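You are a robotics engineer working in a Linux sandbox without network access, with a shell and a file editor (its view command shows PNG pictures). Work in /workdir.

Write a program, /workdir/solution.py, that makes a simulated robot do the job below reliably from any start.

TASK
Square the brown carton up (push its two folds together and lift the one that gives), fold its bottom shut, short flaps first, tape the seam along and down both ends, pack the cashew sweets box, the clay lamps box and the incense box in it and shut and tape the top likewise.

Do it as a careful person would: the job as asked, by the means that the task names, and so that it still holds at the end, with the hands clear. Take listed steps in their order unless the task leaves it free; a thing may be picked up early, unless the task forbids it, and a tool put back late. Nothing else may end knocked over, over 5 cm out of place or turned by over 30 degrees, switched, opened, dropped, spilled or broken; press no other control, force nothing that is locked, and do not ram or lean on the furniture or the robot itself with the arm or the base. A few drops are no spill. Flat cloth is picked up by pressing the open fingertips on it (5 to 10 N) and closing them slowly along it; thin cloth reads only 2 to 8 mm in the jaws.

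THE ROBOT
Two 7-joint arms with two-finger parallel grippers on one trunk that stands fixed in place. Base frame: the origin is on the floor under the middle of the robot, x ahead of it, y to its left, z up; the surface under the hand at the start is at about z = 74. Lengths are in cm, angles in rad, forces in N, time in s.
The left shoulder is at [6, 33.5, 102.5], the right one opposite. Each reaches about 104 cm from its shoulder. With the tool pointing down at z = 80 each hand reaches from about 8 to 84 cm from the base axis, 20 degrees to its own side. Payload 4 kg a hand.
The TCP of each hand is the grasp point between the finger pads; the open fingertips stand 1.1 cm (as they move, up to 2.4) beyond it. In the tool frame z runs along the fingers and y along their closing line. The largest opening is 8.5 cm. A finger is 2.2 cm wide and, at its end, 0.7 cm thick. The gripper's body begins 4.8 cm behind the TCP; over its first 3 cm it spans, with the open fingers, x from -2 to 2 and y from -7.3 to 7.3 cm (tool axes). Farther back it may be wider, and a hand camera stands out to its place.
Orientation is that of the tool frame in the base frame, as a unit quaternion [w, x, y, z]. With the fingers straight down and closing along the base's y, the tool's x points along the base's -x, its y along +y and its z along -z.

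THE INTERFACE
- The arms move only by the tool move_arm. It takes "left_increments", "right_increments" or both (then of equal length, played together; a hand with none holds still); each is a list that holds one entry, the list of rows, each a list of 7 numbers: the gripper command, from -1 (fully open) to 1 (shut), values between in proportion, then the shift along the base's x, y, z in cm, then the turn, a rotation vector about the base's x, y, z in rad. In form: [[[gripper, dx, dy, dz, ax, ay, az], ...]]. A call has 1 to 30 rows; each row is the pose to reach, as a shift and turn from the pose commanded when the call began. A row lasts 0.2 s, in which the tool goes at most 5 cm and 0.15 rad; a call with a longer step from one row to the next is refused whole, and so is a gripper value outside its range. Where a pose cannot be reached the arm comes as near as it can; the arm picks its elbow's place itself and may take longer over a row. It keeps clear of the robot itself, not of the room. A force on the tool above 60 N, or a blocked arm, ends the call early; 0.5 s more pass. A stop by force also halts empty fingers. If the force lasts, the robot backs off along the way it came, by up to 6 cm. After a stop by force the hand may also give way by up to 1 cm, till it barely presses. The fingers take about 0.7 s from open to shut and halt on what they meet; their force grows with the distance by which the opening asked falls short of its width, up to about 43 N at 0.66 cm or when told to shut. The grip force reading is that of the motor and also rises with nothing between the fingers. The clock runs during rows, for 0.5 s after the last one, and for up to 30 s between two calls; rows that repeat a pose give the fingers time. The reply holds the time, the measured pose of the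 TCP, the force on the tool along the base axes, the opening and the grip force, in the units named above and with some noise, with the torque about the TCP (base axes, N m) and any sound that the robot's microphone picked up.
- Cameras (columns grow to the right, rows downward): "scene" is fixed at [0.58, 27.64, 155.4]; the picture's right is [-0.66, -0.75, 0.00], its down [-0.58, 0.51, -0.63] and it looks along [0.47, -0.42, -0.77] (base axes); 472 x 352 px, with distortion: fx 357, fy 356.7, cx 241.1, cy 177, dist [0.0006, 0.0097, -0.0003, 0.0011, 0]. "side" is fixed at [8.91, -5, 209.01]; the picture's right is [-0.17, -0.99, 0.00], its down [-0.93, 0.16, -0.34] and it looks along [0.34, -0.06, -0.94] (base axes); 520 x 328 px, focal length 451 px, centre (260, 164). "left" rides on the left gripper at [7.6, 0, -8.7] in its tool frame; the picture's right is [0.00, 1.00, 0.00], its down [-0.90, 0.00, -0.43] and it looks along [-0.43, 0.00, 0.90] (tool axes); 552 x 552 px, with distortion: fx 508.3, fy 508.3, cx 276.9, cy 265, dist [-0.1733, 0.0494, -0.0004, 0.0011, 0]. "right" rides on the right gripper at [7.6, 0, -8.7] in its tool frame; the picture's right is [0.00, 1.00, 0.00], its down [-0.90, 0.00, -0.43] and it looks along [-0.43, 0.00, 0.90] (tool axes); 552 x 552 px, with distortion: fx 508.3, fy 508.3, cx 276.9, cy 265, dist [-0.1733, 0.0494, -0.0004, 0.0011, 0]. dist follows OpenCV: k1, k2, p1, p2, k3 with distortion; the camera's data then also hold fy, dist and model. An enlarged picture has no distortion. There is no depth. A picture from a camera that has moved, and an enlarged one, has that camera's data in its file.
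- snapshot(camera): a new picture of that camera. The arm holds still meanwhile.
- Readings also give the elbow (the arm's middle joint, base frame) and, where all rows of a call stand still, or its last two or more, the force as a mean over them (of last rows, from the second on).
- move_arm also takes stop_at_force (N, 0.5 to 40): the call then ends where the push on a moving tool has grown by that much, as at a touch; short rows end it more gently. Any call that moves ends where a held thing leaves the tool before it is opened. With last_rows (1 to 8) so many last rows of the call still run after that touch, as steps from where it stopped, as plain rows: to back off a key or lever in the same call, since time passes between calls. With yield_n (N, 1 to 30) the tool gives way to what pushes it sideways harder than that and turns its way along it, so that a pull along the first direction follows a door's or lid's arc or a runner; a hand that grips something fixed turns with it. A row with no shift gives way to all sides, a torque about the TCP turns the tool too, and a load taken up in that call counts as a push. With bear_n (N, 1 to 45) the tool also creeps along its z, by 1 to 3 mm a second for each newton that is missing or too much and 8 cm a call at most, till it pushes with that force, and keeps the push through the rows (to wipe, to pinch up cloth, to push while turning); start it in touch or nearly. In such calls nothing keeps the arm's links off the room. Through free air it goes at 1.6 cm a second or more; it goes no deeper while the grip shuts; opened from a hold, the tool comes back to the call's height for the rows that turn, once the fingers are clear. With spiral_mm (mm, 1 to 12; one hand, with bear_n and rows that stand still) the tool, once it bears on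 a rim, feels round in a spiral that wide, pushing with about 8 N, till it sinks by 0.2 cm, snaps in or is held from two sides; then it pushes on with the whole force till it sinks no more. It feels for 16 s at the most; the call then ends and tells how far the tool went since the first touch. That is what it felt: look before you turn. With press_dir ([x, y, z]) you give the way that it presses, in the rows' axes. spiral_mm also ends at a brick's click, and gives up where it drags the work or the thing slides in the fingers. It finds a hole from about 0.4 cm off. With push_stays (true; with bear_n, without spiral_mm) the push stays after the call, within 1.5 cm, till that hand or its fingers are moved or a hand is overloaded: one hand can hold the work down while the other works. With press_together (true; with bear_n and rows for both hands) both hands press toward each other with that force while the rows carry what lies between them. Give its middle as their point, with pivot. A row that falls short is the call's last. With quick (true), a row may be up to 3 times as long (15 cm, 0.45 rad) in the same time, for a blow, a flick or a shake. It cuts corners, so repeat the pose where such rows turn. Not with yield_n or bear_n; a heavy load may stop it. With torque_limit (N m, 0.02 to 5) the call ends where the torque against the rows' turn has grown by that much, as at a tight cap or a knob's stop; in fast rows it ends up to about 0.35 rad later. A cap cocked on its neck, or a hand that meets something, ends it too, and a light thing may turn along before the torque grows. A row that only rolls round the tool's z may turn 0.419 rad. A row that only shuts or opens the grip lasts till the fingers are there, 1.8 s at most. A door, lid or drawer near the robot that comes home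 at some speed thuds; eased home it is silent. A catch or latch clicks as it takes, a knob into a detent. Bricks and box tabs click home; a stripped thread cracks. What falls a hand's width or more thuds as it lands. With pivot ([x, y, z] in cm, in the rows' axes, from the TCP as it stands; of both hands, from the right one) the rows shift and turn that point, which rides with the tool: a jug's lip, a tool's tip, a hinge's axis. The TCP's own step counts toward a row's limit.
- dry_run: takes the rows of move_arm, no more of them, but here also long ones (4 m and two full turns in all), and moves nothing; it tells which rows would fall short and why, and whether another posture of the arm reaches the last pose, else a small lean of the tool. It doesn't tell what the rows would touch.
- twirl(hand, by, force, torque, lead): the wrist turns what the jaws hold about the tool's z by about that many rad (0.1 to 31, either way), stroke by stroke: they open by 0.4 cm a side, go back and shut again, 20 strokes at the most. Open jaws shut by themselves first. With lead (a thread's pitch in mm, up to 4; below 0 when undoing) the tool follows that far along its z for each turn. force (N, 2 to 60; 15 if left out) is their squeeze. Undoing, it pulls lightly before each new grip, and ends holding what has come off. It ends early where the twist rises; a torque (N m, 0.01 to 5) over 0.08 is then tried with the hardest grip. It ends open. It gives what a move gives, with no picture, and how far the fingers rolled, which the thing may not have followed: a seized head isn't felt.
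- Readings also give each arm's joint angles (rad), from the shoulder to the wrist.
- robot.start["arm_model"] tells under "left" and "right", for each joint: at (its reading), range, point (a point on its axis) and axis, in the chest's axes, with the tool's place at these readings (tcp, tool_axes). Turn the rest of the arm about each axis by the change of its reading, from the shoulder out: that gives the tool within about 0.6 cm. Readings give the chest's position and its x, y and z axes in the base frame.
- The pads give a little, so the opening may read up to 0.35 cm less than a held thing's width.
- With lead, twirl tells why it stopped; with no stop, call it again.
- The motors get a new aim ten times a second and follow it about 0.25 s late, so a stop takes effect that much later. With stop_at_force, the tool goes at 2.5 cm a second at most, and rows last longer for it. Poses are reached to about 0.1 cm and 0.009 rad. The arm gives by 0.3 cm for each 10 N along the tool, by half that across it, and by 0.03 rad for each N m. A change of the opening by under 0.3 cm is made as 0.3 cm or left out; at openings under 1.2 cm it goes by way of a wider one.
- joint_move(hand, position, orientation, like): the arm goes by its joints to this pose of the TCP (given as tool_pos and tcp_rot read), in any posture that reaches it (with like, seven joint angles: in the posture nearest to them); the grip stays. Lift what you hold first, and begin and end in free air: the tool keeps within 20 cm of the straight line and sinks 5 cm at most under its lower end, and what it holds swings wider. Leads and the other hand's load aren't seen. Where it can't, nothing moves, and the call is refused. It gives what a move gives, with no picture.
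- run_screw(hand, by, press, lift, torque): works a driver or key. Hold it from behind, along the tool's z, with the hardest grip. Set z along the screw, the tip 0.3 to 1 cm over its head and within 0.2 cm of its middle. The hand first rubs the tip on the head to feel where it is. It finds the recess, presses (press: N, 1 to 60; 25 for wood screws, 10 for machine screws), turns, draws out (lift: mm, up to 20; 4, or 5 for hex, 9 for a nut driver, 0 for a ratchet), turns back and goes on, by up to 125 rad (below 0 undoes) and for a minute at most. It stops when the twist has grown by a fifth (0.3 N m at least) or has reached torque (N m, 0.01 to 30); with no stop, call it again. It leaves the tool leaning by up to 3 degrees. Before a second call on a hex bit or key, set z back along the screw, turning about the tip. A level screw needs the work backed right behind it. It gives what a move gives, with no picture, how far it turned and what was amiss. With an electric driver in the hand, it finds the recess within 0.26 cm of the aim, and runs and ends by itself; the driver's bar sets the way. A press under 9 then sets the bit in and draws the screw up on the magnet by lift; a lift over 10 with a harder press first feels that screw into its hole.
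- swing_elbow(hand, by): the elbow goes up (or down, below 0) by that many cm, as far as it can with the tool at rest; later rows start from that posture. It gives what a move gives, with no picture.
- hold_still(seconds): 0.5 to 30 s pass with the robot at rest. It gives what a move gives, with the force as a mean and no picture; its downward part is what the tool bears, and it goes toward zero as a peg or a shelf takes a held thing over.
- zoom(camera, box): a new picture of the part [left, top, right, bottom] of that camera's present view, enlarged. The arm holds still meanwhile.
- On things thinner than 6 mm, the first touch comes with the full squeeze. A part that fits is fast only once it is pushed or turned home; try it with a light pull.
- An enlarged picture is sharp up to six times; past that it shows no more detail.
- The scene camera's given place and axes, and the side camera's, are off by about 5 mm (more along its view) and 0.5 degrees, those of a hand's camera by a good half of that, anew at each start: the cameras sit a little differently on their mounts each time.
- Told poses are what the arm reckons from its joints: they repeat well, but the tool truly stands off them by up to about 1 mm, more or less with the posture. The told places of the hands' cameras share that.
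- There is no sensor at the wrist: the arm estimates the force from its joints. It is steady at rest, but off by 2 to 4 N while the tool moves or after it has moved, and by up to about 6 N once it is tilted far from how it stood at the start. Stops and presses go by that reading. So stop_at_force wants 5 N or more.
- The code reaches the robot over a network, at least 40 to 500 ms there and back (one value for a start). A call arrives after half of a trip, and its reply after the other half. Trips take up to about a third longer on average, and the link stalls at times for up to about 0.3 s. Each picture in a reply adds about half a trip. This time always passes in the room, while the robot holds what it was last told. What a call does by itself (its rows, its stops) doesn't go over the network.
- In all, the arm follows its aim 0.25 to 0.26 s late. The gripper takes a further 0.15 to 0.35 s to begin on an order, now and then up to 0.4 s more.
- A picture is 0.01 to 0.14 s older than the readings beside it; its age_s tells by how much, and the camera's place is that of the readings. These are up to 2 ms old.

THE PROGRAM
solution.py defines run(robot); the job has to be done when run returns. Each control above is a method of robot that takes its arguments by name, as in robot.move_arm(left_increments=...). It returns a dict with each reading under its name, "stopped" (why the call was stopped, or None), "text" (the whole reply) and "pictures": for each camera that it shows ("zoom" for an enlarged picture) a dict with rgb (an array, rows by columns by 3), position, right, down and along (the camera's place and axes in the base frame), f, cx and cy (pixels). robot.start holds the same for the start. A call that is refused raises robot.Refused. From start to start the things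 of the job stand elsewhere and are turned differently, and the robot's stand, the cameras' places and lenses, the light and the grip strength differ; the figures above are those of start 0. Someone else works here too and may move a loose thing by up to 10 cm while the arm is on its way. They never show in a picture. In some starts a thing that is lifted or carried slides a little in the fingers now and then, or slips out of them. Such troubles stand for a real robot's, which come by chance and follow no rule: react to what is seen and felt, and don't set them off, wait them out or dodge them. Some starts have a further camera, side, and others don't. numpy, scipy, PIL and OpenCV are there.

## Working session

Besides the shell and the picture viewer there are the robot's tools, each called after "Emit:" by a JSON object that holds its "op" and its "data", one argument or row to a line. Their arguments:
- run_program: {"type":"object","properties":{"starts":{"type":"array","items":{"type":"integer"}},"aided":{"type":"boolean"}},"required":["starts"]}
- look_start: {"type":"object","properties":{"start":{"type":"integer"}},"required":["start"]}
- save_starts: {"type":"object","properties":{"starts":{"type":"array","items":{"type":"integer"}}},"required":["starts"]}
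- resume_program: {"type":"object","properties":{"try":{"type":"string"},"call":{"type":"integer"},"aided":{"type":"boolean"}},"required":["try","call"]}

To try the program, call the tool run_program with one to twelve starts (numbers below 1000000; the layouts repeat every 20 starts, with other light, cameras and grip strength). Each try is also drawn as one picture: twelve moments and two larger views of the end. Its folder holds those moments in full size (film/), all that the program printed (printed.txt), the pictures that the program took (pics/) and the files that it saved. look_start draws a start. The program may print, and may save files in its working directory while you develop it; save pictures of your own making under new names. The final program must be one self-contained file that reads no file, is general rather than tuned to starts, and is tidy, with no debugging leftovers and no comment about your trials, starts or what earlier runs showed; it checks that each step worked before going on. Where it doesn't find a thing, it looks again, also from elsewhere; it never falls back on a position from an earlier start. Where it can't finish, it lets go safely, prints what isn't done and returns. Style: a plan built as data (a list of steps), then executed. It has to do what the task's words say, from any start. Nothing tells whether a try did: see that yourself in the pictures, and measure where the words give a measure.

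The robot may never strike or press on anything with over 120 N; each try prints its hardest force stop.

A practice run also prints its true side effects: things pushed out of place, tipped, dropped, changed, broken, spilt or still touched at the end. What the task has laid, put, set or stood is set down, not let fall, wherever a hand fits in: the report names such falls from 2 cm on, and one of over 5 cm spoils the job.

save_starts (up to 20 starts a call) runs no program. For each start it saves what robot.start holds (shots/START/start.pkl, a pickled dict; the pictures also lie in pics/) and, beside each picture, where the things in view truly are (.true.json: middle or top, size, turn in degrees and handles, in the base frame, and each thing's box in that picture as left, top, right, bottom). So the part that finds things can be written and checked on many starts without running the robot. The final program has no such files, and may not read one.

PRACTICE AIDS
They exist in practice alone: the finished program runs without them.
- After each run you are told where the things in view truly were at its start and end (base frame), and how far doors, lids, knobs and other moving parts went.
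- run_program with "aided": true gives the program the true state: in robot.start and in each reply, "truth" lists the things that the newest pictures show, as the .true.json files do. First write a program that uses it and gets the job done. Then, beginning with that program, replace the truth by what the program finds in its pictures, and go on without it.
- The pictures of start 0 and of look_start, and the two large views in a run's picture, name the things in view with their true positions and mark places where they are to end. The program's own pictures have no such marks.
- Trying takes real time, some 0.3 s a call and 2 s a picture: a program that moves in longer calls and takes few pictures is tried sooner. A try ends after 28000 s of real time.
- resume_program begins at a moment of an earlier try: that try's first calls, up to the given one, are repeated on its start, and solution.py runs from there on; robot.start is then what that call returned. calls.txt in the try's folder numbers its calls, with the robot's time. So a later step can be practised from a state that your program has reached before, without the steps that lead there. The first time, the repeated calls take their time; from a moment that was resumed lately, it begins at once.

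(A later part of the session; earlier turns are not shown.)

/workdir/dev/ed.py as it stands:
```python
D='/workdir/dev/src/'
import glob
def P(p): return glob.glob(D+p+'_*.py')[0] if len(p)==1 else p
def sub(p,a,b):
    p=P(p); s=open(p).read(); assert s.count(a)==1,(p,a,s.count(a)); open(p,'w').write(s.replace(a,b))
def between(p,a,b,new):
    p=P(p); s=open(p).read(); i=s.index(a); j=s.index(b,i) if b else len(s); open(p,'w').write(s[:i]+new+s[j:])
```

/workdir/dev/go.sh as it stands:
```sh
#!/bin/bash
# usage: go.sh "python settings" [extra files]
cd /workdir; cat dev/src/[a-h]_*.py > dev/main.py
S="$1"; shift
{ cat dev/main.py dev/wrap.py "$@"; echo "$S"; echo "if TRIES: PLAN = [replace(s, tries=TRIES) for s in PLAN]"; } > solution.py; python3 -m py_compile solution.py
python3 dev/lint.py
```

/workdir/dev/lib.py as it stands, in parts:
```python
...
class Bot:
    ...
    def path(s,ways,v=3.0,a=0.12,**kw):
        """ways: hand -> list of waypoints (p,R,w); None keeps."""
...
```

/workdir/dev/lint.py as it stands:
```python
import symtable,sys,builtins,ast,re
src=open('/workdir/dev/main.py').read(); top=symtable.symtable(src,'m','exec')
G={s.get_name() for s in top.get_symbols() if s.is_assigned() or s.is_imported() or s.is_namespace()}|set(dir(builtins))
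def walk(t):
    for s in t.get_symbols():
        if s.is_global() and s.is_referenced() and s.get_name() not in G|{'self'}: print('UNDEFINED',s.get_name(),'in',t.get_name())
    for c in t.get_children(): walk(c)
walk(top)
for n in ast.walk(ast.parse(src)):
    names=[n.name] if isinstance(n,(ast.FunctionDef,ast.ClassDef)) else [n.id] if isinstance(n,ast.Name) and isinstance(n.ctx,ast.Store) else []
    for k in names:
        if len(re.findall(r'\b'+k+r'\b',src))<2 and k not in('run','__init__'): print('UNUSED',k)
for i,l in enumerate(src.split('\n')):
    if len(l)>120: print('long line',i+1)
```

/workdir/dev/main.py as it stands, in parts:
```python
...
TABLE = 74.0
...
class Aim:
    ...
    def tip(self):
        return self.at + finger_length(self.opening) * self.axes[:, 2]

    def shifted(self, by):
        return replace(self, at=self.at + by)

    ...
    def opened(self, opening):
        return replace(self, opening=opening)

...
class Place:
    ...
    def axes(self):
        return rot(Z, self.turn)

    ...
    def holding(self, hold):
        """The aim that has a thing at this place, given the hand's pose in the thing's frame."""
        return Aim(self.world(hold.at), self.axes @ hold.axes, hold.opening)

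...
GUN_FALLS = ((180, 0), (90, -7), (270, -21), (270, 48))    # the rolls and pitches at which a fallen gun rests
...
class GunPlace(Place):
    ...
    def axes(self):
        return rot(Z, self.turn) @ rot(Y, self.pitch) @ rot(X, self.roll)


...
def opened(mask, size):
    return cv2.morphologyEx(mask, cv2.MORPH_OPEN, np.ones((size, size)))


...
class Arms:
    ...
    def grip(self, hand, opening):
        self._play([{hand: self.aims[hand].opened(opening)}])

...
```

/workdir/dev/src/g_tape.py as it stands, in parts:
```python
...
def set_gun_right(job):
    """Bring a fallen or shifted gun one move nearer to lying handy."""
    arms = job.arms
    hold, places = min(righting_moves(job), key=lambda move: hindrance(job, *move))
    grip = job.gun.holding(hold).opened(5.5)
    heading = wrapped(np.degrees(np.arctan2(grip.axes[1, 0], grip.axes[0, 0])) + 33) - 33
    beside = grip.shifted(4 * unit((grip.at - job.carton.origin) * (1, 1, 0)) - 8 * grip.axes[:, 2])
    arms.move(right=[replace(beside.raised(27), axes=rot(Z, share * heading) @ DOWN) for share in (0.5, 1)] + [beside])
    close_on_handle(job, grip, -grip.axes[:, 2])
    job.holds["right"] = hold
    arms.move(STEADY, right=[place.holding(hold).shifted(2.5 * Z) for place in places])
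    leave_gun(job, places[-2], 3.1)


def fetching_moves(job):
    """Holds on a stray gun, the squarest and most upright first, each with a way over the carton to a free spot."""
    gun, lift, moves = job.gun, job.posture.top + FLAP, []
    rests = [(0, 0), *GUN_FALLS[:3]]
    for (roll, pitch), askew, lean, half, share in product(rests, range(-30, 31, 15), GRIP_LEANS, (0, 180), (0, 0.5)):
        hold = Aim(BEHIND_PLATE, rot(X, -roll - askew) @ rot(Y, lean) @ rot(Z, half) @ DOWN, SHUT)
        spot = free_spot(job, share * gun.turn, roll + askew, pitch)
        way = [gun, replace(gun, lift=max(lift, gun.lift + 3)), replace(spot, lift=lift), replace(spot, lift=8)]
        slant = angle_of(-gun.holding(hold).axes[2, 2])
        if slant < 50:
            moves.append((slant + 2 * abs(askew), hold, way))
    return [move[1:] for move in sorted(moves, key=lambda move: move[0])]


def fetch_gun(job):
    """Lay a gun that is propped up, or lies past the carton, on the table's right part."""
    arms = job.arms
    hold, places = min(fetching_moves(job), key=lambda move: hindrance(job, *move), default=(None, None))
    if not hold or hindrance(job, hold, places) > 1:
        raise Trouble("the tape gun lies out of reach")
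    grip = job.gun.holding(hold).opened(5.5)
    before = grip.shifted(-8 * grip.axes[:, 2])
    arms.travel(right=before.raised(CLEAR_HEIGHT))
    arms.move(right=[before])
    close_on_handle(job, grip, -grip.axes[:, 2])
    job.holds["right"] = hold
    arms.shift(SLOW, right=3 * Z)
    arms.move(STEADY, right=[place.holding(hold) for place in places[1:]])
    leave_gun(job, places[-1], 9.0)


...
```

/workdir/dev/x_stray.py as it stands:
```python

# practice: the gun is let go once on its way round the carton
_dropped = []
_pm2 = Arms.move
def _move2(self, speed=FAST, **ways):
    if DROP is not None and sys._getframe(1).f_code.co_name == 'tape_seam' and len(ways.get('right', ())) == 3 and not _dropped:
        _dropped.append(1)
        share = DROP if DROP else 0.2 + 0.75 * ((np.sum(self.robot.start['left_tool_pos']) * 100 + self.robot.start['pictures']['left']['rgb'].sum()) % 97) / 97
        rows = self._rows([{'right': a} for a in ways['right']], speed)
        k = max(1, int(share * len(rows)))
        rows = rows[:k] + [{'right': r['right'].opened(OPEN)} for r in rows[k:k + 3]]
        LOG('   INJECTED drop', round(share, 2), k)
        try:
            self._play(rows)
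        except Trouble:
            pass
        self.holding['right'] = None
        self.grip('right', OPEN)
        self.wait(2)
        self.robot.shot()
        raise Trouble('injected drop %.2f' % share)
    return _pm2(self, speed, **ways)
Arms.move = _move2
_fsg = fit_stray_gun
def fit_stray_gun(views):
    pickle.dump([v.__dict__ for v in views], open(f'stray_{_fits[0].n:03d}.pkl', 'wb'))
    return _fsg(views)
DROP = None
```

```bash
cd /workdir; cut -c1-230 runs/093_start157/log.txt | sed 's/| .*C([^ ]*//' | grep -v -E "fit fallen|pic |None"
```

```text
== 8 take the tape gun for the bottom
   seen find_gun False 
148 300s travel:564 R(44.9,-55.0,118.9)F(0,1,-1)w8.5 
   seen find_gun False 
151 303s travel:564 R(54.9,-62.0,118.8)F(-1,0,0)w8.5  ?rq(-1.3,0.7,-1.4,1.0,0.6,1.5,0.2)e(13,-58,136)
   seen find_gun False 
154 305s _unwind:587 R(54.9,-62.0,118.9)F(-0,0,0)w8.5  ?rq(-1.3,0.7,-1.4,1.0,0.6,1.5,0.2)e(12,-57,136)
156 310s _unwind:590 R(36.9,-62.0,118.9)F(0,1,-0)w8.5 
157 311s travel:564 R(36.9,-62.0,118.9)F(0,1,-0)w8.5 
   seen find_gun False 
160 314s travel:564 R(48.8,-42.1,118.9)F(0,-0,-0)w8.5 
   seen find_gun False 
163 318s travel:564 L(48.9,26.1,124.9)F(-0,0,0)w8.5 
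165 321s travel:564 R(68.6,-11.9,113.3)F(-1,1,1)w8.5 
168 323s raise_elbow:545 R(68.5,-11.9,113.2)F(-1,1,0)w8.5  e(31,-28,136)
169 324s travel:564 R(72.4,-19.1,112.8)F(0,1,1)w8.5 
172 328s travel:564 R(61.6,-11.0,111.0)F(-1,2,0)w8.5 
175 332s travel:564 R(66.0,-31.1,111.0)F(-1,0,-0)w8.5 
      fit tape gun (86.4,-12.9,1.9,84.3,0.2,7.1) 0.87
      fit tape gun and roll (86.4,-13.1,1.9,264.9,181.1,-4.7) 0.63
178 336s back_off:1107 L(48.9,26.0,124.9)F(0,-0,0)w8.5 R(65.9,-31.1,111.0)F(-2,-0,-1)w8.5 
180 339s travel:564 R(44.9,-54.9,118.8)F(0,1,1)w8.5 
   seen find_gun False 
183 342s travel:564 R(54.8,-62.0,118.9)F(0,1,0)w8.5 
   seen find_gun False 
186 345s travel:564 R(36.8,-62.0,118.9)F(-0,1,-0)w8.5 
   seen find_gun False 
189 349s travel:564 R(48.8,-42.0,118.8)F(-1,1,1)w8.5 
   seen find_gun False 
192 352s travel:564 R(66.2,-15.6,113.9)F(-1,1,1)w8.5 
194 354s raise_elbow:545 R(66.1,-15.6,114.0)F(-0,1,0)w8.5  e(28,-32,138)
195 356s travel:564 R(68.6,-11.8,113.3)F(-0,1,1)w8.5 
198 358s raise_elbow:545 R(68.6,-11.8,113.3)F(-0,1,1)w8.5  e(31,-27,136)
199 360s travel:564 R(72.5,-19.1,112.8)F(-0,1,0)w8.5 
202 364s travel:564 R(61.6,-11.0,111.0)F(-0,2,1)w8.5 
205 367s travel:564 R(65.9,-31.2,111.0)F(-3,1,1)w8.5 
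      fit tape gun (86.8,-13.0,2.1,83.9,0.7,7.6) 0.87
      fit tape gun and roll (86.9,-13.1,2.0,265.2,179.8,-3.6) 0.64
208 370s back_off:1107 L(48.9,26.0,124.9)F(-0,1,0)w8.5 R(65.9,-31.2,111.0)F(-2,1,1)w8.5 
```

```bash
cd /workdir; cat > /tmp/e4.py <<'EOF'
import sys; sys.path.insert(0,'/workdir/dev')
from ed import *
sub('g','''    rests = [(0, 0), *GUN_FALLS[:3]]
''','''    rests, aloft = [(0, 0), *GUN_FALLS[:3]], replace(gun, x=min(gun.x, 72), lift=max(lift, gun.lift + 3))
''')
sub('g','''        way = [gun, replace(gun, lift=max(lift, gun.lift + 3)), replace(spot, lift=lift), replace(spot, lift=8)]
''','')
sub('g','''hold, way))''','''hold, [gun, aloft, replace(spot, lift=lift), replace(spot, lift=8)]))''')
EOF
python3 /tmp/e4.py; dev/go.sh "LAST=8; RESUME='/workdir/dev/state157.pkl'; TRIES=2; FILM=(8,)" dev/x_stray.py
```

```text
(no output)
```

Emit:
{"op": "resume_program", "data": {
  "try": "090_start157",
  "call": 146,
  "aided": true
}}

```text
start 157: the program ran to its end; ended at 408 s after 86 calls; force stops 0; side effects: none; picture: runs/094_start157/film.png
truly, at the start (base frame, cm): brown carton middle [49.0, -5.1, 74.2], turned -75.0 degrees; cashew sweets box middle [41.8, 17.9, 75.7], turned 112.0 degrees; brown carton inside top [44.7, -6.3, 82.8], turned -75.0 degrees; clay lamps box middle [54.8, 19.9, 75.9], turned -116.0 degrees; incense box middle [67.8, 20.6, 75.2], turned -56.0 degrees; brown carton back wall middle [53.4, -21.5, 75.2], turned to 178.0 degrees (shut 90.0, open 0.0); brown carton back bottom flap middle [44.4, -23.9, 75.2], turned to 0.0 degrees (shut 90.0, open 0.0); brown carton back top flap middle [62.5, -19.0, 75.2], turned to 0.0 degrees (shut 90.0, open 0.0); brown carton front bottom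 flap middle [39.9, -7.5, 74.2], turned to 0.0 degrees (shut 90.0, open 0.0); brown carton left wall middle [48.1, -1.7, 74.9], turned to 2.0 degrees (shut 90.0, open 0.0); brown carton left bottom flap middle [39.4, -4.1, 74.9], turned to 0.0 degrees (shut 90.0, open 0.0); brown carton front top flap middle [58.1, -2.6, 74.2], turned to 0.0 degrees (shut 90.0, open 0.0); brown carton left top flap middle [56.8, 0.6, 74.9], turned to 0.0 degrees (shut 90.0, open 0.0); red tape gun middle [53.9, -50.6, 76.9], turned 10.0 degrees; carton leaflet middle [90.0, -24.6, 87.3], turned -95.0 degrees
truly, at the end (base frame, cm): brown carton middle [43.0, -10.5, 87.6], turned -149.0 degrees; cashew sweets box middle [41.9, 27.3, 75.7], turned 90.0 degrees; brown carton inside top [47.5, -17.9, 92.1], turned -149.0 degrees; clay lamps box middle [53.8, 27.4, 75.9], turned 90.0 degrees; incense box middle [67.4, 21.3, 75.2], turned -90.0 degrees; carton leaflet middle [99.2, -24.8, 87.3], turned -89.0 degrees; red tape gun middle [85.1, -22.7, 76.7], turned -94.0 degrees; brown carton left wall middle [57.9, -11.7, 87.6], turned to 89.7 degrees (shut 90.0, open 0.0); brown carton left bottom flap middle [54.2, -13.9, 92.5], turned to 87.6 degrees (shut 90.0, open 0.0); brown carton back bottom flap middle [50.2, -22.5, 95.4], turned to 51.8 degrees (shut 90.0, open 0.0); brown carton left top flap middle [57.9, -11.7, 78.7], turned to -0.0 degrees (shut 90.0, open 0.0); brown carton back wall middle [51.9, -25.4, 87.6], turned to 90.3 degrees (shut 90.0, open 0.0); brown carton front bottom flap middle [44.8, -13.4, 95.4], turned to 51.9 degrees (shut 90.0, open 0.0); brown carton back top flap middle [51.9, -25.3, 78.3], turned to 1.3 degrees (shut 90.0, open 0.0)
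truly, parts that move: brown carton back wall turns from 90 (shut) to 0 (open) degrees: 178 at the start, 90.3 to 178 on the way, 90.3 at the end; brown carton back bottom flap turns from 90 (shut) to 0 (open) degrees: 0 at the start, 0 to 51.8 on the way, 51.8 at the end; brown carton back top flap turns from 90 (shut) to 0 (open) degrees: 0 at the start, 0 to 1.3 on the way, 1.3 at the end; brown carton front bottom flap turns from 90 (shut) to 0 (open) degrees: 0 at the start, 0 to 51.9 on the way, 51.9 at the end; brown carton left wall turns from 90 (shut) to 0 (open) degrees: 2 at the start, 2 to 89.7 on the way, 89.7 at the end; brown carton left bottom flap turns from 90 (shut) to 0 (open) degrees: 0 at the start, 0 to 87.6 on the way, 87.6 at the end; brown carton front top flap turns from 90 (shut) to 0 (open) degrees: 0 at the start, -0.2 to 0 on the way, -0.2 at the end; brown carton left top flap turns from 90 (shut) to 0 (open) degrees: 0 at the start, 0 to 0 on the way, -0 at the end
take the tape gun for the bottom: the fingers met something above the tape gun's handle
take the tape gun for the bottom: the fingers met something above the tape gun's handle
FAILED step 8 take the tape gun for the bottom at call 232, 407.5 s
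```

```bash
cd /workdir; cut -c1-230 runs/094_start157/log.txt | sed 's/| .*C([^ ]*//' | grep -v -E "fit fallen|pic |None" | tail -n +16
```

```text
169 326s travel:564 R(72.4,-19.1,112.8)F(-0,1,1)w8.5 
172 328s travel:564 R(61.5,-10.8,111.1)F(-1,0,0)w8.5 
175 332s travel:564 R(65.9,-31.2,111.1)F(-2,0,-1)w8.5 
      fit tape gun (86.2,-13.0,2.3,84.3,-1.8,7.6) 0.87
      fit tape gun and roll (86.3,-13.1,2.1,265.1,181.8,-4.0) 0.64
178 337s travel:564 R(81.8,-16.1,104.0)F(-1,2,1)w5.5 
180 340s raise_elbow:545 R(81.8,-16.1,104.0)F(-1,1,1)w5.5  e(35,-18,129)
181 342s fetch_gun:1672 R(81.8,-16.1,83.1)F(-1,0,1)w5.5 
183 344s raise_elbow:545 R(81.8,-16.1,83.2)F(-1,2,-0)w5.5  e(39,-19,125)
184 346s close_on_handle:1588 R(83.1,-16.4,81.0)F(-1,2,1)w5.5 
186 349s close_on_handle:1589 R(85.4,-16.8,77.6)F(0,0,3)w5.5  ! stopped in row 11 (right hand): TOUCH
188 353s back_off:1107 L(49.0,26.1,124.9)F(-1,1,-0)w8.5 R(85.2,-16.8,103.9)F(-0,2,2)w5.5 
190 358s travel:564 R(44.8,-55.0,118.7)F(-1,1,1)w8.5 
   seen find_gun False 
193 361s travel:564 R(54.7,-62.0,118.9)F(-1,1,2)w8.5 
   seen find_gun False 
196 363s travel:564 R(36.8,-62.0,118.9)F(-0,1,2)w8.5 
   seen find_gun False 
199 366s travel:564 R(48.9,-42.0,118.9)F(-1,2,1)w8.5 
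   seen find_gun False 
202 370s travel:564 R(61.1,-23.1,115.2)F(-1,1,0)w8.5 
204 372s travel:564 R(66.0,-15.7,114.0)F(-1,2,0)w8.5 
206 374s raise_elbow:545 R(66.0,-15.7,114.0)F(-0,0,0)w8.5  e(28,-32,138)
207 376s travel:564 R(68.5,-11.9,113.2)F(-1,1,0)w8.5 
210 378s raise_elbow:545 R(68.5,-11.9,113.3)F(-1,0,1)w8.5  e(31,-27,136)
211 380s travel:564 R(72.5,-19.2,112.7)F(-1,0,1)w8.5 
214 383s travel:564 R(61.5,-11.0,110.9)F(-1,1,0)w8.5 
217 387s travel:564 R(65.9,-31.2,110.9)F(-2,0,-1)w8.5 
      fit tape gun (87.3,-12.9,1.6,86.4,0.7,1.4) 0.87
      fit tape gun and roll (87.2,-13.1,1.8,265.2,180.3,-3.4) 0.64
220 392s travel:564 R(82.8,-16.2,103.9)F(-1,2,1)w5.5 
222 394s raise_elbow:545 R(82.8,-16.2,103.8)F(-1,2,-0)w5.5  e(37,-20,128)
223 397s fetch_gun:1672 R(82.8,-16.2,82.9)F(-1,2,0)w5.5 
225 399s raise_elbow:545 R(82.8,-16.3,82.9)F(-1,1,1)w5.5  e(40,-18,123)
226 400s close_on_handle:1588 R(84.1,-16.5,80.7)F(-1,3,1)w5.5 
228 404s close_on_handle:1589 R(86.0,-16.9,77.5)F(-0,1,2)w5.5  ! stopped in row 10 (right hand): TOUCH
230 408s back_off:1107 L(48.9,26.1,124.9)F(-1,0,0)w8.5 R(85.9,-16.8,103.8)F(-1,2,0)w5.5  ?rq(0.3,1.1,0.3,0.3,-0.0,1.3,-1.9)e(41,-22,123)
```

```bash
cd /workdir; cat > /tmp/e5.py <<'EOF'
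import sys; sys.path.insert(0,'/workdir/dev')
from ed import *
sub('g','''    grip = job.gun.holding(hold).opened(5.5)
    before''','''    grip = clear_of_table(job.gun.holding(hold).opened(5.5))
    before''')
sub('g','''def fetch_gun(job):''','''def clear_of_table(grip):
    """The same grip, drawn back along the fingers till both their tips are above the table."""
    lowest = grip.tip[2] - abs(grip.axes[2, :2]) @ (1.1, grip.opening / 2 + 0.7)
    return grip.shifted(max(0, TABLE + 0.2 - lowest) * grip.axes[:, 2] / grip.axes[2, 2])


def fetch_gun(job):''')
EOF
python3 /tmp/e5.py; dev/go.sh "LAST=8; RESUME='/workdir/dev/state157.pkl'; TRIES=2; FILM=(8,)" dev/x_stray.py
```

```text
(no output)
```

Emit:
{"op": "resume_program", "data": {
  "try": "090_start157",
  "call": 146,
  "aided": true
}}

```text
start 157: the program ran to its end; ended at 504 s after 153 calls; force stops 0; side effects: gift tape gun is still touched; picture: runs/095_start157/film.png
truly, at the start (base frame, cm): brown carton middle [49.0, -5.1, 74.2], turned -75.0 degrees; cashew sweets box middle [41.8, 17.9, 75.7], turned 112.0 degrees; brown carton inside top [44.7, -6.3, 82.8], turned -75.0 degrees; clay lamps box middle [54.8, 19.9, 75.9], turned -116.0 degrees; incense box middle [67.8, 20.6, 75.2], turned -56.0 degrees; brown carton back wall middle [53.4, -21.5, 75.2], turned to 178.0 degrees (shut 90.0, open 0.0); brown carton back bottom flap middle [44.4, -23.9, 75.2], turned to 0.0 degrees (shut 90.0, open 0.0); brown carton back top flap middle [62.5, -19.0, 75.2], turned to 0.0 degrees (shut 90.0, open 0.0); brown carton front bottom flap middle [39.9, -7.5, 74.2], turned to 0.0 degrees (shut 90.0, open 0.0); brown carton left wall middle [48.1, -1.7, 74.9],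 turned to 2.0 degrees (shut 90.0, open 0.0); brown carton left bottom flap middle [39.4, -4.1, 74.9], turned to 0.0 degrees (shut 90.0, open 0.0); brown carton front top flap middle [58.1, -2.6, 74.2], turned to 0.0 degrees (shut 90.0, open 0.0); brown carton left top flap middle [56.8, 0.6, 74.9], turned to 0.0 degrees (shut 90.0, open 0.0); red tape gun middle [53.9, -50.6, 76.9], turned 10.0 degrees; carton leaflet middle [90.0, -24.6, 87.3], turned -95.0 degrees
truly, at the end (base frame, cm): brown carton middle [43.0, -10.5, 87.6], turned -149.0 degrees; cashew sweets box middle [41.9, 27.3, 75.7], turned 90.0 degrees; brown carton inside top [47.5, -17.9, 92.1], turned -149.0 degrees; clay lamps box middle [53.8, 27.4, 75.9], turned 90.0 degrees; incense box middle [67.4, 21.3, 75.2], turned -90.0 degrees; red tape gun middle [51.3, -49.1, 94.2], turned 6.0 degrees; brown carton front bottom flap middle [44.8, -13.4, 95.4], turned to 51.9 degrees (shut 90.0, open 0.0); brown carton back wall middle [51.9, -25.4, 87.6], turned to 90.3 degrees (shut 90.0, open 0.0); brown carton back bottom flap middle [50.2, -22.5, 95.4], turned to 51.8 degrees (shut 90.0, open 0.0); brown carton left bottom flap middle [54.2, -13.9, 92.5], turned to 87.6 degrees (shut 90.0, open 0.0); brown carton right bottom flap middle [40.7, -22.1, 92.5], turned to 87.6 degrees (shut 90.0, open 0.0); brown carton right wall middle [37.1, -24.3, 87.6], turned to 89.7 degrees (shut 90.0, open 0.0); brown carton back top flap middle [51.9, -25.3, 78.3], turned to 1.3 degrees (shut 90.0, open 0.0); brown carton left wall middle [57.9, -11.7, 87.6], turned to 89.7 degrees (shut 90.0, open 0.0); brown carton right top flap middle [37.0, -24.3, 78.7], turned to -0.0 degrees (shut 90.0, open 0.0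); brown carton left top flap middle [57.9, -11.7, 78.7], turned to -0.0 degrees (shut 90.0, open 0.0)
truly, parts that move: brown carton back wall turns from 90 (shut) to 0 (open) degrees: 178 at the start, 90.3 to 178 on the way, 90.3 at the end; brown carton back bottom flap turns from 90 (shut) to 0 (open) degrees: 0 at the start, 0 to 51.8 on the way, 51.8 at the end; brown carton back top flap turns from 90 (shut) to 0 (open) degrees: 0 at the start, 0 to 1.3 on the way, 1.3 at the end; brown carton front bottom flap turns from 90 (shut) to 0 (open) degrees: 0 at the start, 0 to 51.9 on the way, 51.9 at the end; brown carton left wall turns from 90 (shut) to 0 (open) degrees: 2 at the start, 2 to 89.7 on the way, 89.7 at the end; brown carton left bottom flap turns from 90 (shut) to 0 (open) degrees: 0 at the start, 0 to 87.6 on the way, 87.6 at the end; brown carton front top flap turns from 90 (shut) to 0 (open) degrees: 0 at the start, -0.2 to 0 on the way, -0.2 at the end; brown carton left top flap turns from 90 (shut) to 0 (open) degrees: 0 at the start, 0 to 0 on the way, -0 at the end
done to step 8, call 299, 503.2 s
```

```bash
cd /workdir; cut -c1-230 runs/095_start157/log.txt | sed 's/| .*C([^ ]*//' | grep -v -E "fit fallen|pic |None|raise_elbow" | tail -n +18
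```

```text
177 335s travel:564 R(66.0,-31.1,111.0)F(-2,0,1)w8.5 
      fit tape gun (86.5,-12.9,1.7,85.3,0.6,5.0) 0.87
      fit tape gun and roll (86.4,-13.1,1.8,265.0,180.9,-4.5) 0.64
180 340s travel:564 R(81.2,-15.8,104.0)F(-1,1,1)w5.5 
183 345s fetch_gun:1678 R(81.2,-15.9,84.5)F(-1,1,-0)w5.5 
186 348s close_on_handle:1588 R(82.4,-16.2,82.3)F(-1,1,2)w5.5 
188 352s close_on_handle:1589 R(85.2,-16.8,77.6)F(0,2,2)w5.5 
   MOVED rtg (84.5,-22.7,76.7) (83.9,-22.6,76.8) -95.0 174
190 354s close_on_handle:1591 R(85.4,-16.8,78.3)F(0,2,7)w3.1 
   HELD rtg (5.8,1.9,2.2) 160
192 356s fetch_gun:1681 R(85.2,-16.8,80.7)F(-0,2,0)w2.4 
   HELD rtg (5.7,1.8,2.8) 173
194 364s fetch_gun:1682 R(52.3,-49.3,104.9)F(2,2,-4)w2.2 
196 368s fetch_gun:1682 R(44.9,-60.1,86.1)F(1,1,-4)w2.2 
198 372s set_down:1087 R(44.9,-60.2,79.7)F(-0,2,-2)w2.2  ! stopped in row 15 (right hand): TOUCH
200 374s set_down:1089 R(44.9,-60.2,79.7)F(0,1,1)w4.6 
202 377s leave_gun:1633 R(44.8,-60.1,95.8)F(0,2,0)w4.6 
204 379s travel:564 R(50.9,-59.1,101.0)F(-2,1,-0)w8.5 
   seen find_gun True (50.1,-61.7,-1.2)180,0 err(-0.17,-0.01,-1.2)
207 383s set_gun_right:1643 R(40.1,-63.8,84.3)F(0,1,0)w5.5  ?rq(-1.2,0.5,-0.3,2.1,-0.5,0.3,1.4)e(13,-53,139)
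209 385s close_on_handle:1588 R(41.6,-59.8,82.0)F(-1,1,1)w5.5  ?rq(-1.2,0.6,-0.4,2.1,-0.5,0.2,1.3)e(15,-54,138)
211 388s close_on_handle:1589 R(43.9,-59.9,77.0)F(-1,1,1)w5.5  ?rq(-1.1,0.7,-0.4,2.1,-0.5,0.0,1.3)e(18,-59,134)
   MOVED rtg (50.3,-61.2,76.8) (50.2,-61.7,76.7) -1.0 176
213 390s close_on_handle:1591 R(43.9,-59.9,77.1)F(-1,2,2)w2.2  ?rq(-1.1,0.7,-0.4,2.1,-0.5,0.0,1.3)e(18,-59,134)
   HELD rtg (5.7,1.8,2.8) 101
215 394s set_gun_right:1646 R(45.5,-55.7,83.5)F(-4,-1,-6)w2.2  ?rq(-1.5,1.3,-0.5,1.6,-0.7,1.2,1.2)e(8,-74,113)
217 397s set_down:1087 R(45.5,-55.7,80.9)F(-4,-0,-3)w2.2  ?rq(-1.5,1.4,-0.5,1.5,-0.7,1.2,1.2)e(8,-74,111) ! stopped in row 7 (right hand): TOUCH
219 399s set_down:1089 R(45.5,-55.7,80.9)F(-5,-0,-1)w4.7  ?rq(-1.5,1.4,-0.5,1.5,-0.7,1.2,1.2)e(8,-74,111)
   MOVED rtg (51.5,-58.3,79.5) (44.7,-49.3,76.7) 13.0 175
221 402s leave_gun:1633 R(41.6,-60.2,91.7)F(-4,-1,-2)w4.5  ?rq(-1.6,1.2,-0.5,1.5,-0.7,1.4,1.1)e(5,-72,120)
223 406s travel:564 R(51.1,-59.1,100.8)F(-1,2,1)w8.5 
   seen find_gun False 
226 409s travel:564 R(44.9,-54.9,118.8)F(-1,2,-1)w8.5 
      fit tape gun (35.8,-52.4,-184.2) 0.19
   seen find_gun True (44.5,-48.8,14.9)180,0 err(-0.22,0.35,1.9)
229 413s travel:564 R(44.2,-47.9,100.9)F(-2,1,1)w8.5 
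   seen find_gun True (44.5,-49.3,12.0)180,0 err(-0.21,-0.15,-1.0)
232 417s set_gun_right:1643 R(33.6,-53.5,84.2)F(-1,1,1)w5.5  ?rq(-1.5,0.5,-0.7,2.4,-0.4,0.2,1.5)e(6,-52,140)
234 419s close_on_handle:1588 R(35.8,-49.4,82.0)F(-1,1,1)w5.5  ?rq(-1.4,0.6,-0.7,2.4,-0.5,0.0,1.5)e(10,-55,138)
236 422s close_on_handle:1589 R(38.1,-49.0,77.0)F(-1,1,2)w5.5  ?rq(-1.3,0.8,-0.7,2.4,-0.4,-0.2,1.4)e(14,-61,133)
238 424s close_on_handle:1591 R(38.1,-49.0,77.0)F(-1,3,1)w2.2  ?rq(-1.3,0.8,-0.7,2.4,-0.4,-0.2,1.4)e(14,-61,133)
   HELD rtg (5.7,1.8,3.3) 101
240 431s set_gun_right:1646 R(45.7,-55.7,83.5)F(-4,-1,-6)w2.2  ?rq(-1.5,1.3,-0.6,1.6,-0.7,1.2,1.2)e(8,-74,113)
242 433s set_down:1087 R(45.7,-55.6,81.1)F(-4,-0,-4)w2.2  ?rq(-1.5,1.4,-0.6,1.6,-0.7,1.2,1.2)e(8,-74,111) ! stopped in row 7 (right hand): TOUCH
244 436s set_down:1089 R(45.6,-55.7,81.0)F(-5,0,-1)w4.6  ?rq(-1.5,1.4,-0.5,1.6,-0.7,1.2,1.2)e(8,-74,111)
   MOVED rtg (51.9,-58.3,79.6) (46.0,-57.7,78.9) -16.0 90
246 439s leave_gun:1633 R(41.6,-60.1,91.7)F(-6,-0,-2)w4.6  ?rq(-1.6,1.2,-0.6,1.6,-0.7,1.4,1.1)e(4,-71,120)
248 442s travel:564 R(51.1,-59.1,100.9)F(-1,1,0)w8.5 
      fit tape gun (40.2,-55.9,327.5) 0.17
   seen find_gun True (45.0,-60.6,-14.5)270,-21 err(-1.05,-2.94,1.5)
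251 445s travel:564 R(44.2,-60.4,100.8)F(-1,2,0)w8.5 
      fit tape gun (36.7,-55.0,323.7) 0.20
   seen find_gun True (45.1,-60.6,-14.3)270,-21 err(-0.93,-2.94,1.7)
254 449s set_gun_right:1643 R(36.0,-59.2,85.6)F(0,1,1)w5.5 
256 451s close_on_handle:1588 R(37.6,-55.5,83.3)F(-1,1,0)w5.5 
258 454s close_on_handle:1589 R(39.6,-56.0,78.2)F(-0,2,2)w5.5  ?rq(-0.9,0.6,-0.3,2.3,-0.2,-0.1,0.7)e(20,-52,137)
260 457s close_on_handle:1591 R(39.6,-56.0,78.2)F(-1,2,3)w3.4  ?rq(-1.0,0.6,-0.3,2.3,-0.2,-0.1,0.7)e(19,-53,137)
   HELD rtg (6.5,0.1,1.7) 29
262 461s set_gun_right:1646 R(45.0,-58.5,82.5)F(-3,-0,-6)w3.4  ?rq(-1.3,1.2,-0.6,1.2,-0.3,1.5,0.7)e(17,-71,116)
264 464s set_down:1087 R(44.9,-58.5,79.8)F(-3,-1,-3)w3.4  ?rq(-1.3,1.3,-0.6,1.2,-0.3,1.5,0.8)e(17,-72,114) ! stopped in row 7 (right hand): TOUCH
266 465s set_down:1089 R(44.9,-58.4,79.8)F(-3,-1,-3)w4.6  ?rq(-1.3,1.3,-0.5,1.2,-0.3,1.5,0.7)e(18,-72,114)
   MOVED rtg (51.6,-59.7,78.4) (49.3,-61.9,76.9) -14.0 0
268 468s leave_gun:1633 R(43.5,-63.6,92.7)F(-3,-2,-2)w4.6  ?rq(-1.3,1.1,-0.6,1.0,-0.3,1.8,0.6)e(16,-70,120)
270 471s travel:564 R(50.3,-60.2,100.8)F(-0,0,1)w8.5 
      fit tape gun (49.1,-61.9,346.6) 0.93
   seen find_gun True (49.1,-61.9,-13.4)0,0 err(-0.20,0.02,0.6)
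273 473s travel:564 R(48.8,-62.9,100.9)F(-1,2,-1)w8.5 
      fit tape gun (49.1,-61.9,346.5) 0.94
   seen find_gun True (49.1,-61.9,-13.5)0,0 err(-0.19,-0.01,0.5)
276 478s travel:564 L(50.9,-2.5,117.8)F(-2,0,0)w8.5 R(50.8,-33.2,117.8)F(-1,-1,-0)w8.5 
      fit carton (47.2,-18.2,-58.5,0.1,79.8,78.6,51.3,50.8) 0.89
   seen find_carton True (47.2,-18.2,-58.5) skew 0.1 folds (80,79,51,51)
280 482s travel:564 R(48.8,-62.8,100.9)F(-1,0,1)w8.5 
      fit tape gun (49.1,-61.9,346.4) 0.96
   seen find_gun True (49.1,-61.9,-13.6)0,0 err(-0.15,-0.01,0.4)
284 487s grasp_gun:1704 R(43.9,-62.4,89.2)F(-1,1,0)w5.5  ?rq(-1.6,0.7,-1.0,2.3,-0.2,-0.2,0.9)e(3,-59,136)
286 489s close_on_handle:1588 R(43.9,-62.4,82.6)F(-3,1,1)w5.5  ?rq(-1.6,0.9,-0.8,2.3,-0.1,-0.5,1.0)e(6,-65,130)
288 492s close_on_handle:1589 R(43.9,-62.4,77.2)F(-2,1,0)w5.5  ?rq(-1.5,1.0,-0.8,2.3,-0.0,-0.6,1.0)e(8,-69,124)
290 494s close_on_handle:1591 R(43.9,-62.4,77.2)F(-2,2,1)w2.2  ?rq(-1.5,1.0,-0.8,2.3,-0.0,-0.6,1.0)e(8,-69,124)
      fit tape gun (0.0,-0.1,0.1,1.7) 1.00
   seen held gun True (-5.0,-1.7,3.3) 43.3
   HELD rtg (3.5,-1.8,3.8) 0
293 497s grasp_gun:1709 R(43.9,-62.4,79.1)F(-2,2,-4)w2.2  ?rq(-1.5,1.0,-0.8,2.4,-0.1,-0.6,1.0)e(7,-68,126)
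295 500s grasp_gun:1710 R(46.2,-63.0,90.7)F(-1,0,-4)w2.2 
297 503s travel:564 R(48.3,-49.5,98.8)F(-2,-2,-6)w2.2 
      fit tape gun (-0.0,-0.1,0.1,0.5) 1.00
   seen held gun True (-5.0,-1.7,3.3) 42.9
   done 8 at call 299
```

```bash
cd /workdir; dev/go.sh "LAST=10; DROP=0" dev/x_stray.py
```

```text
(no output)
```

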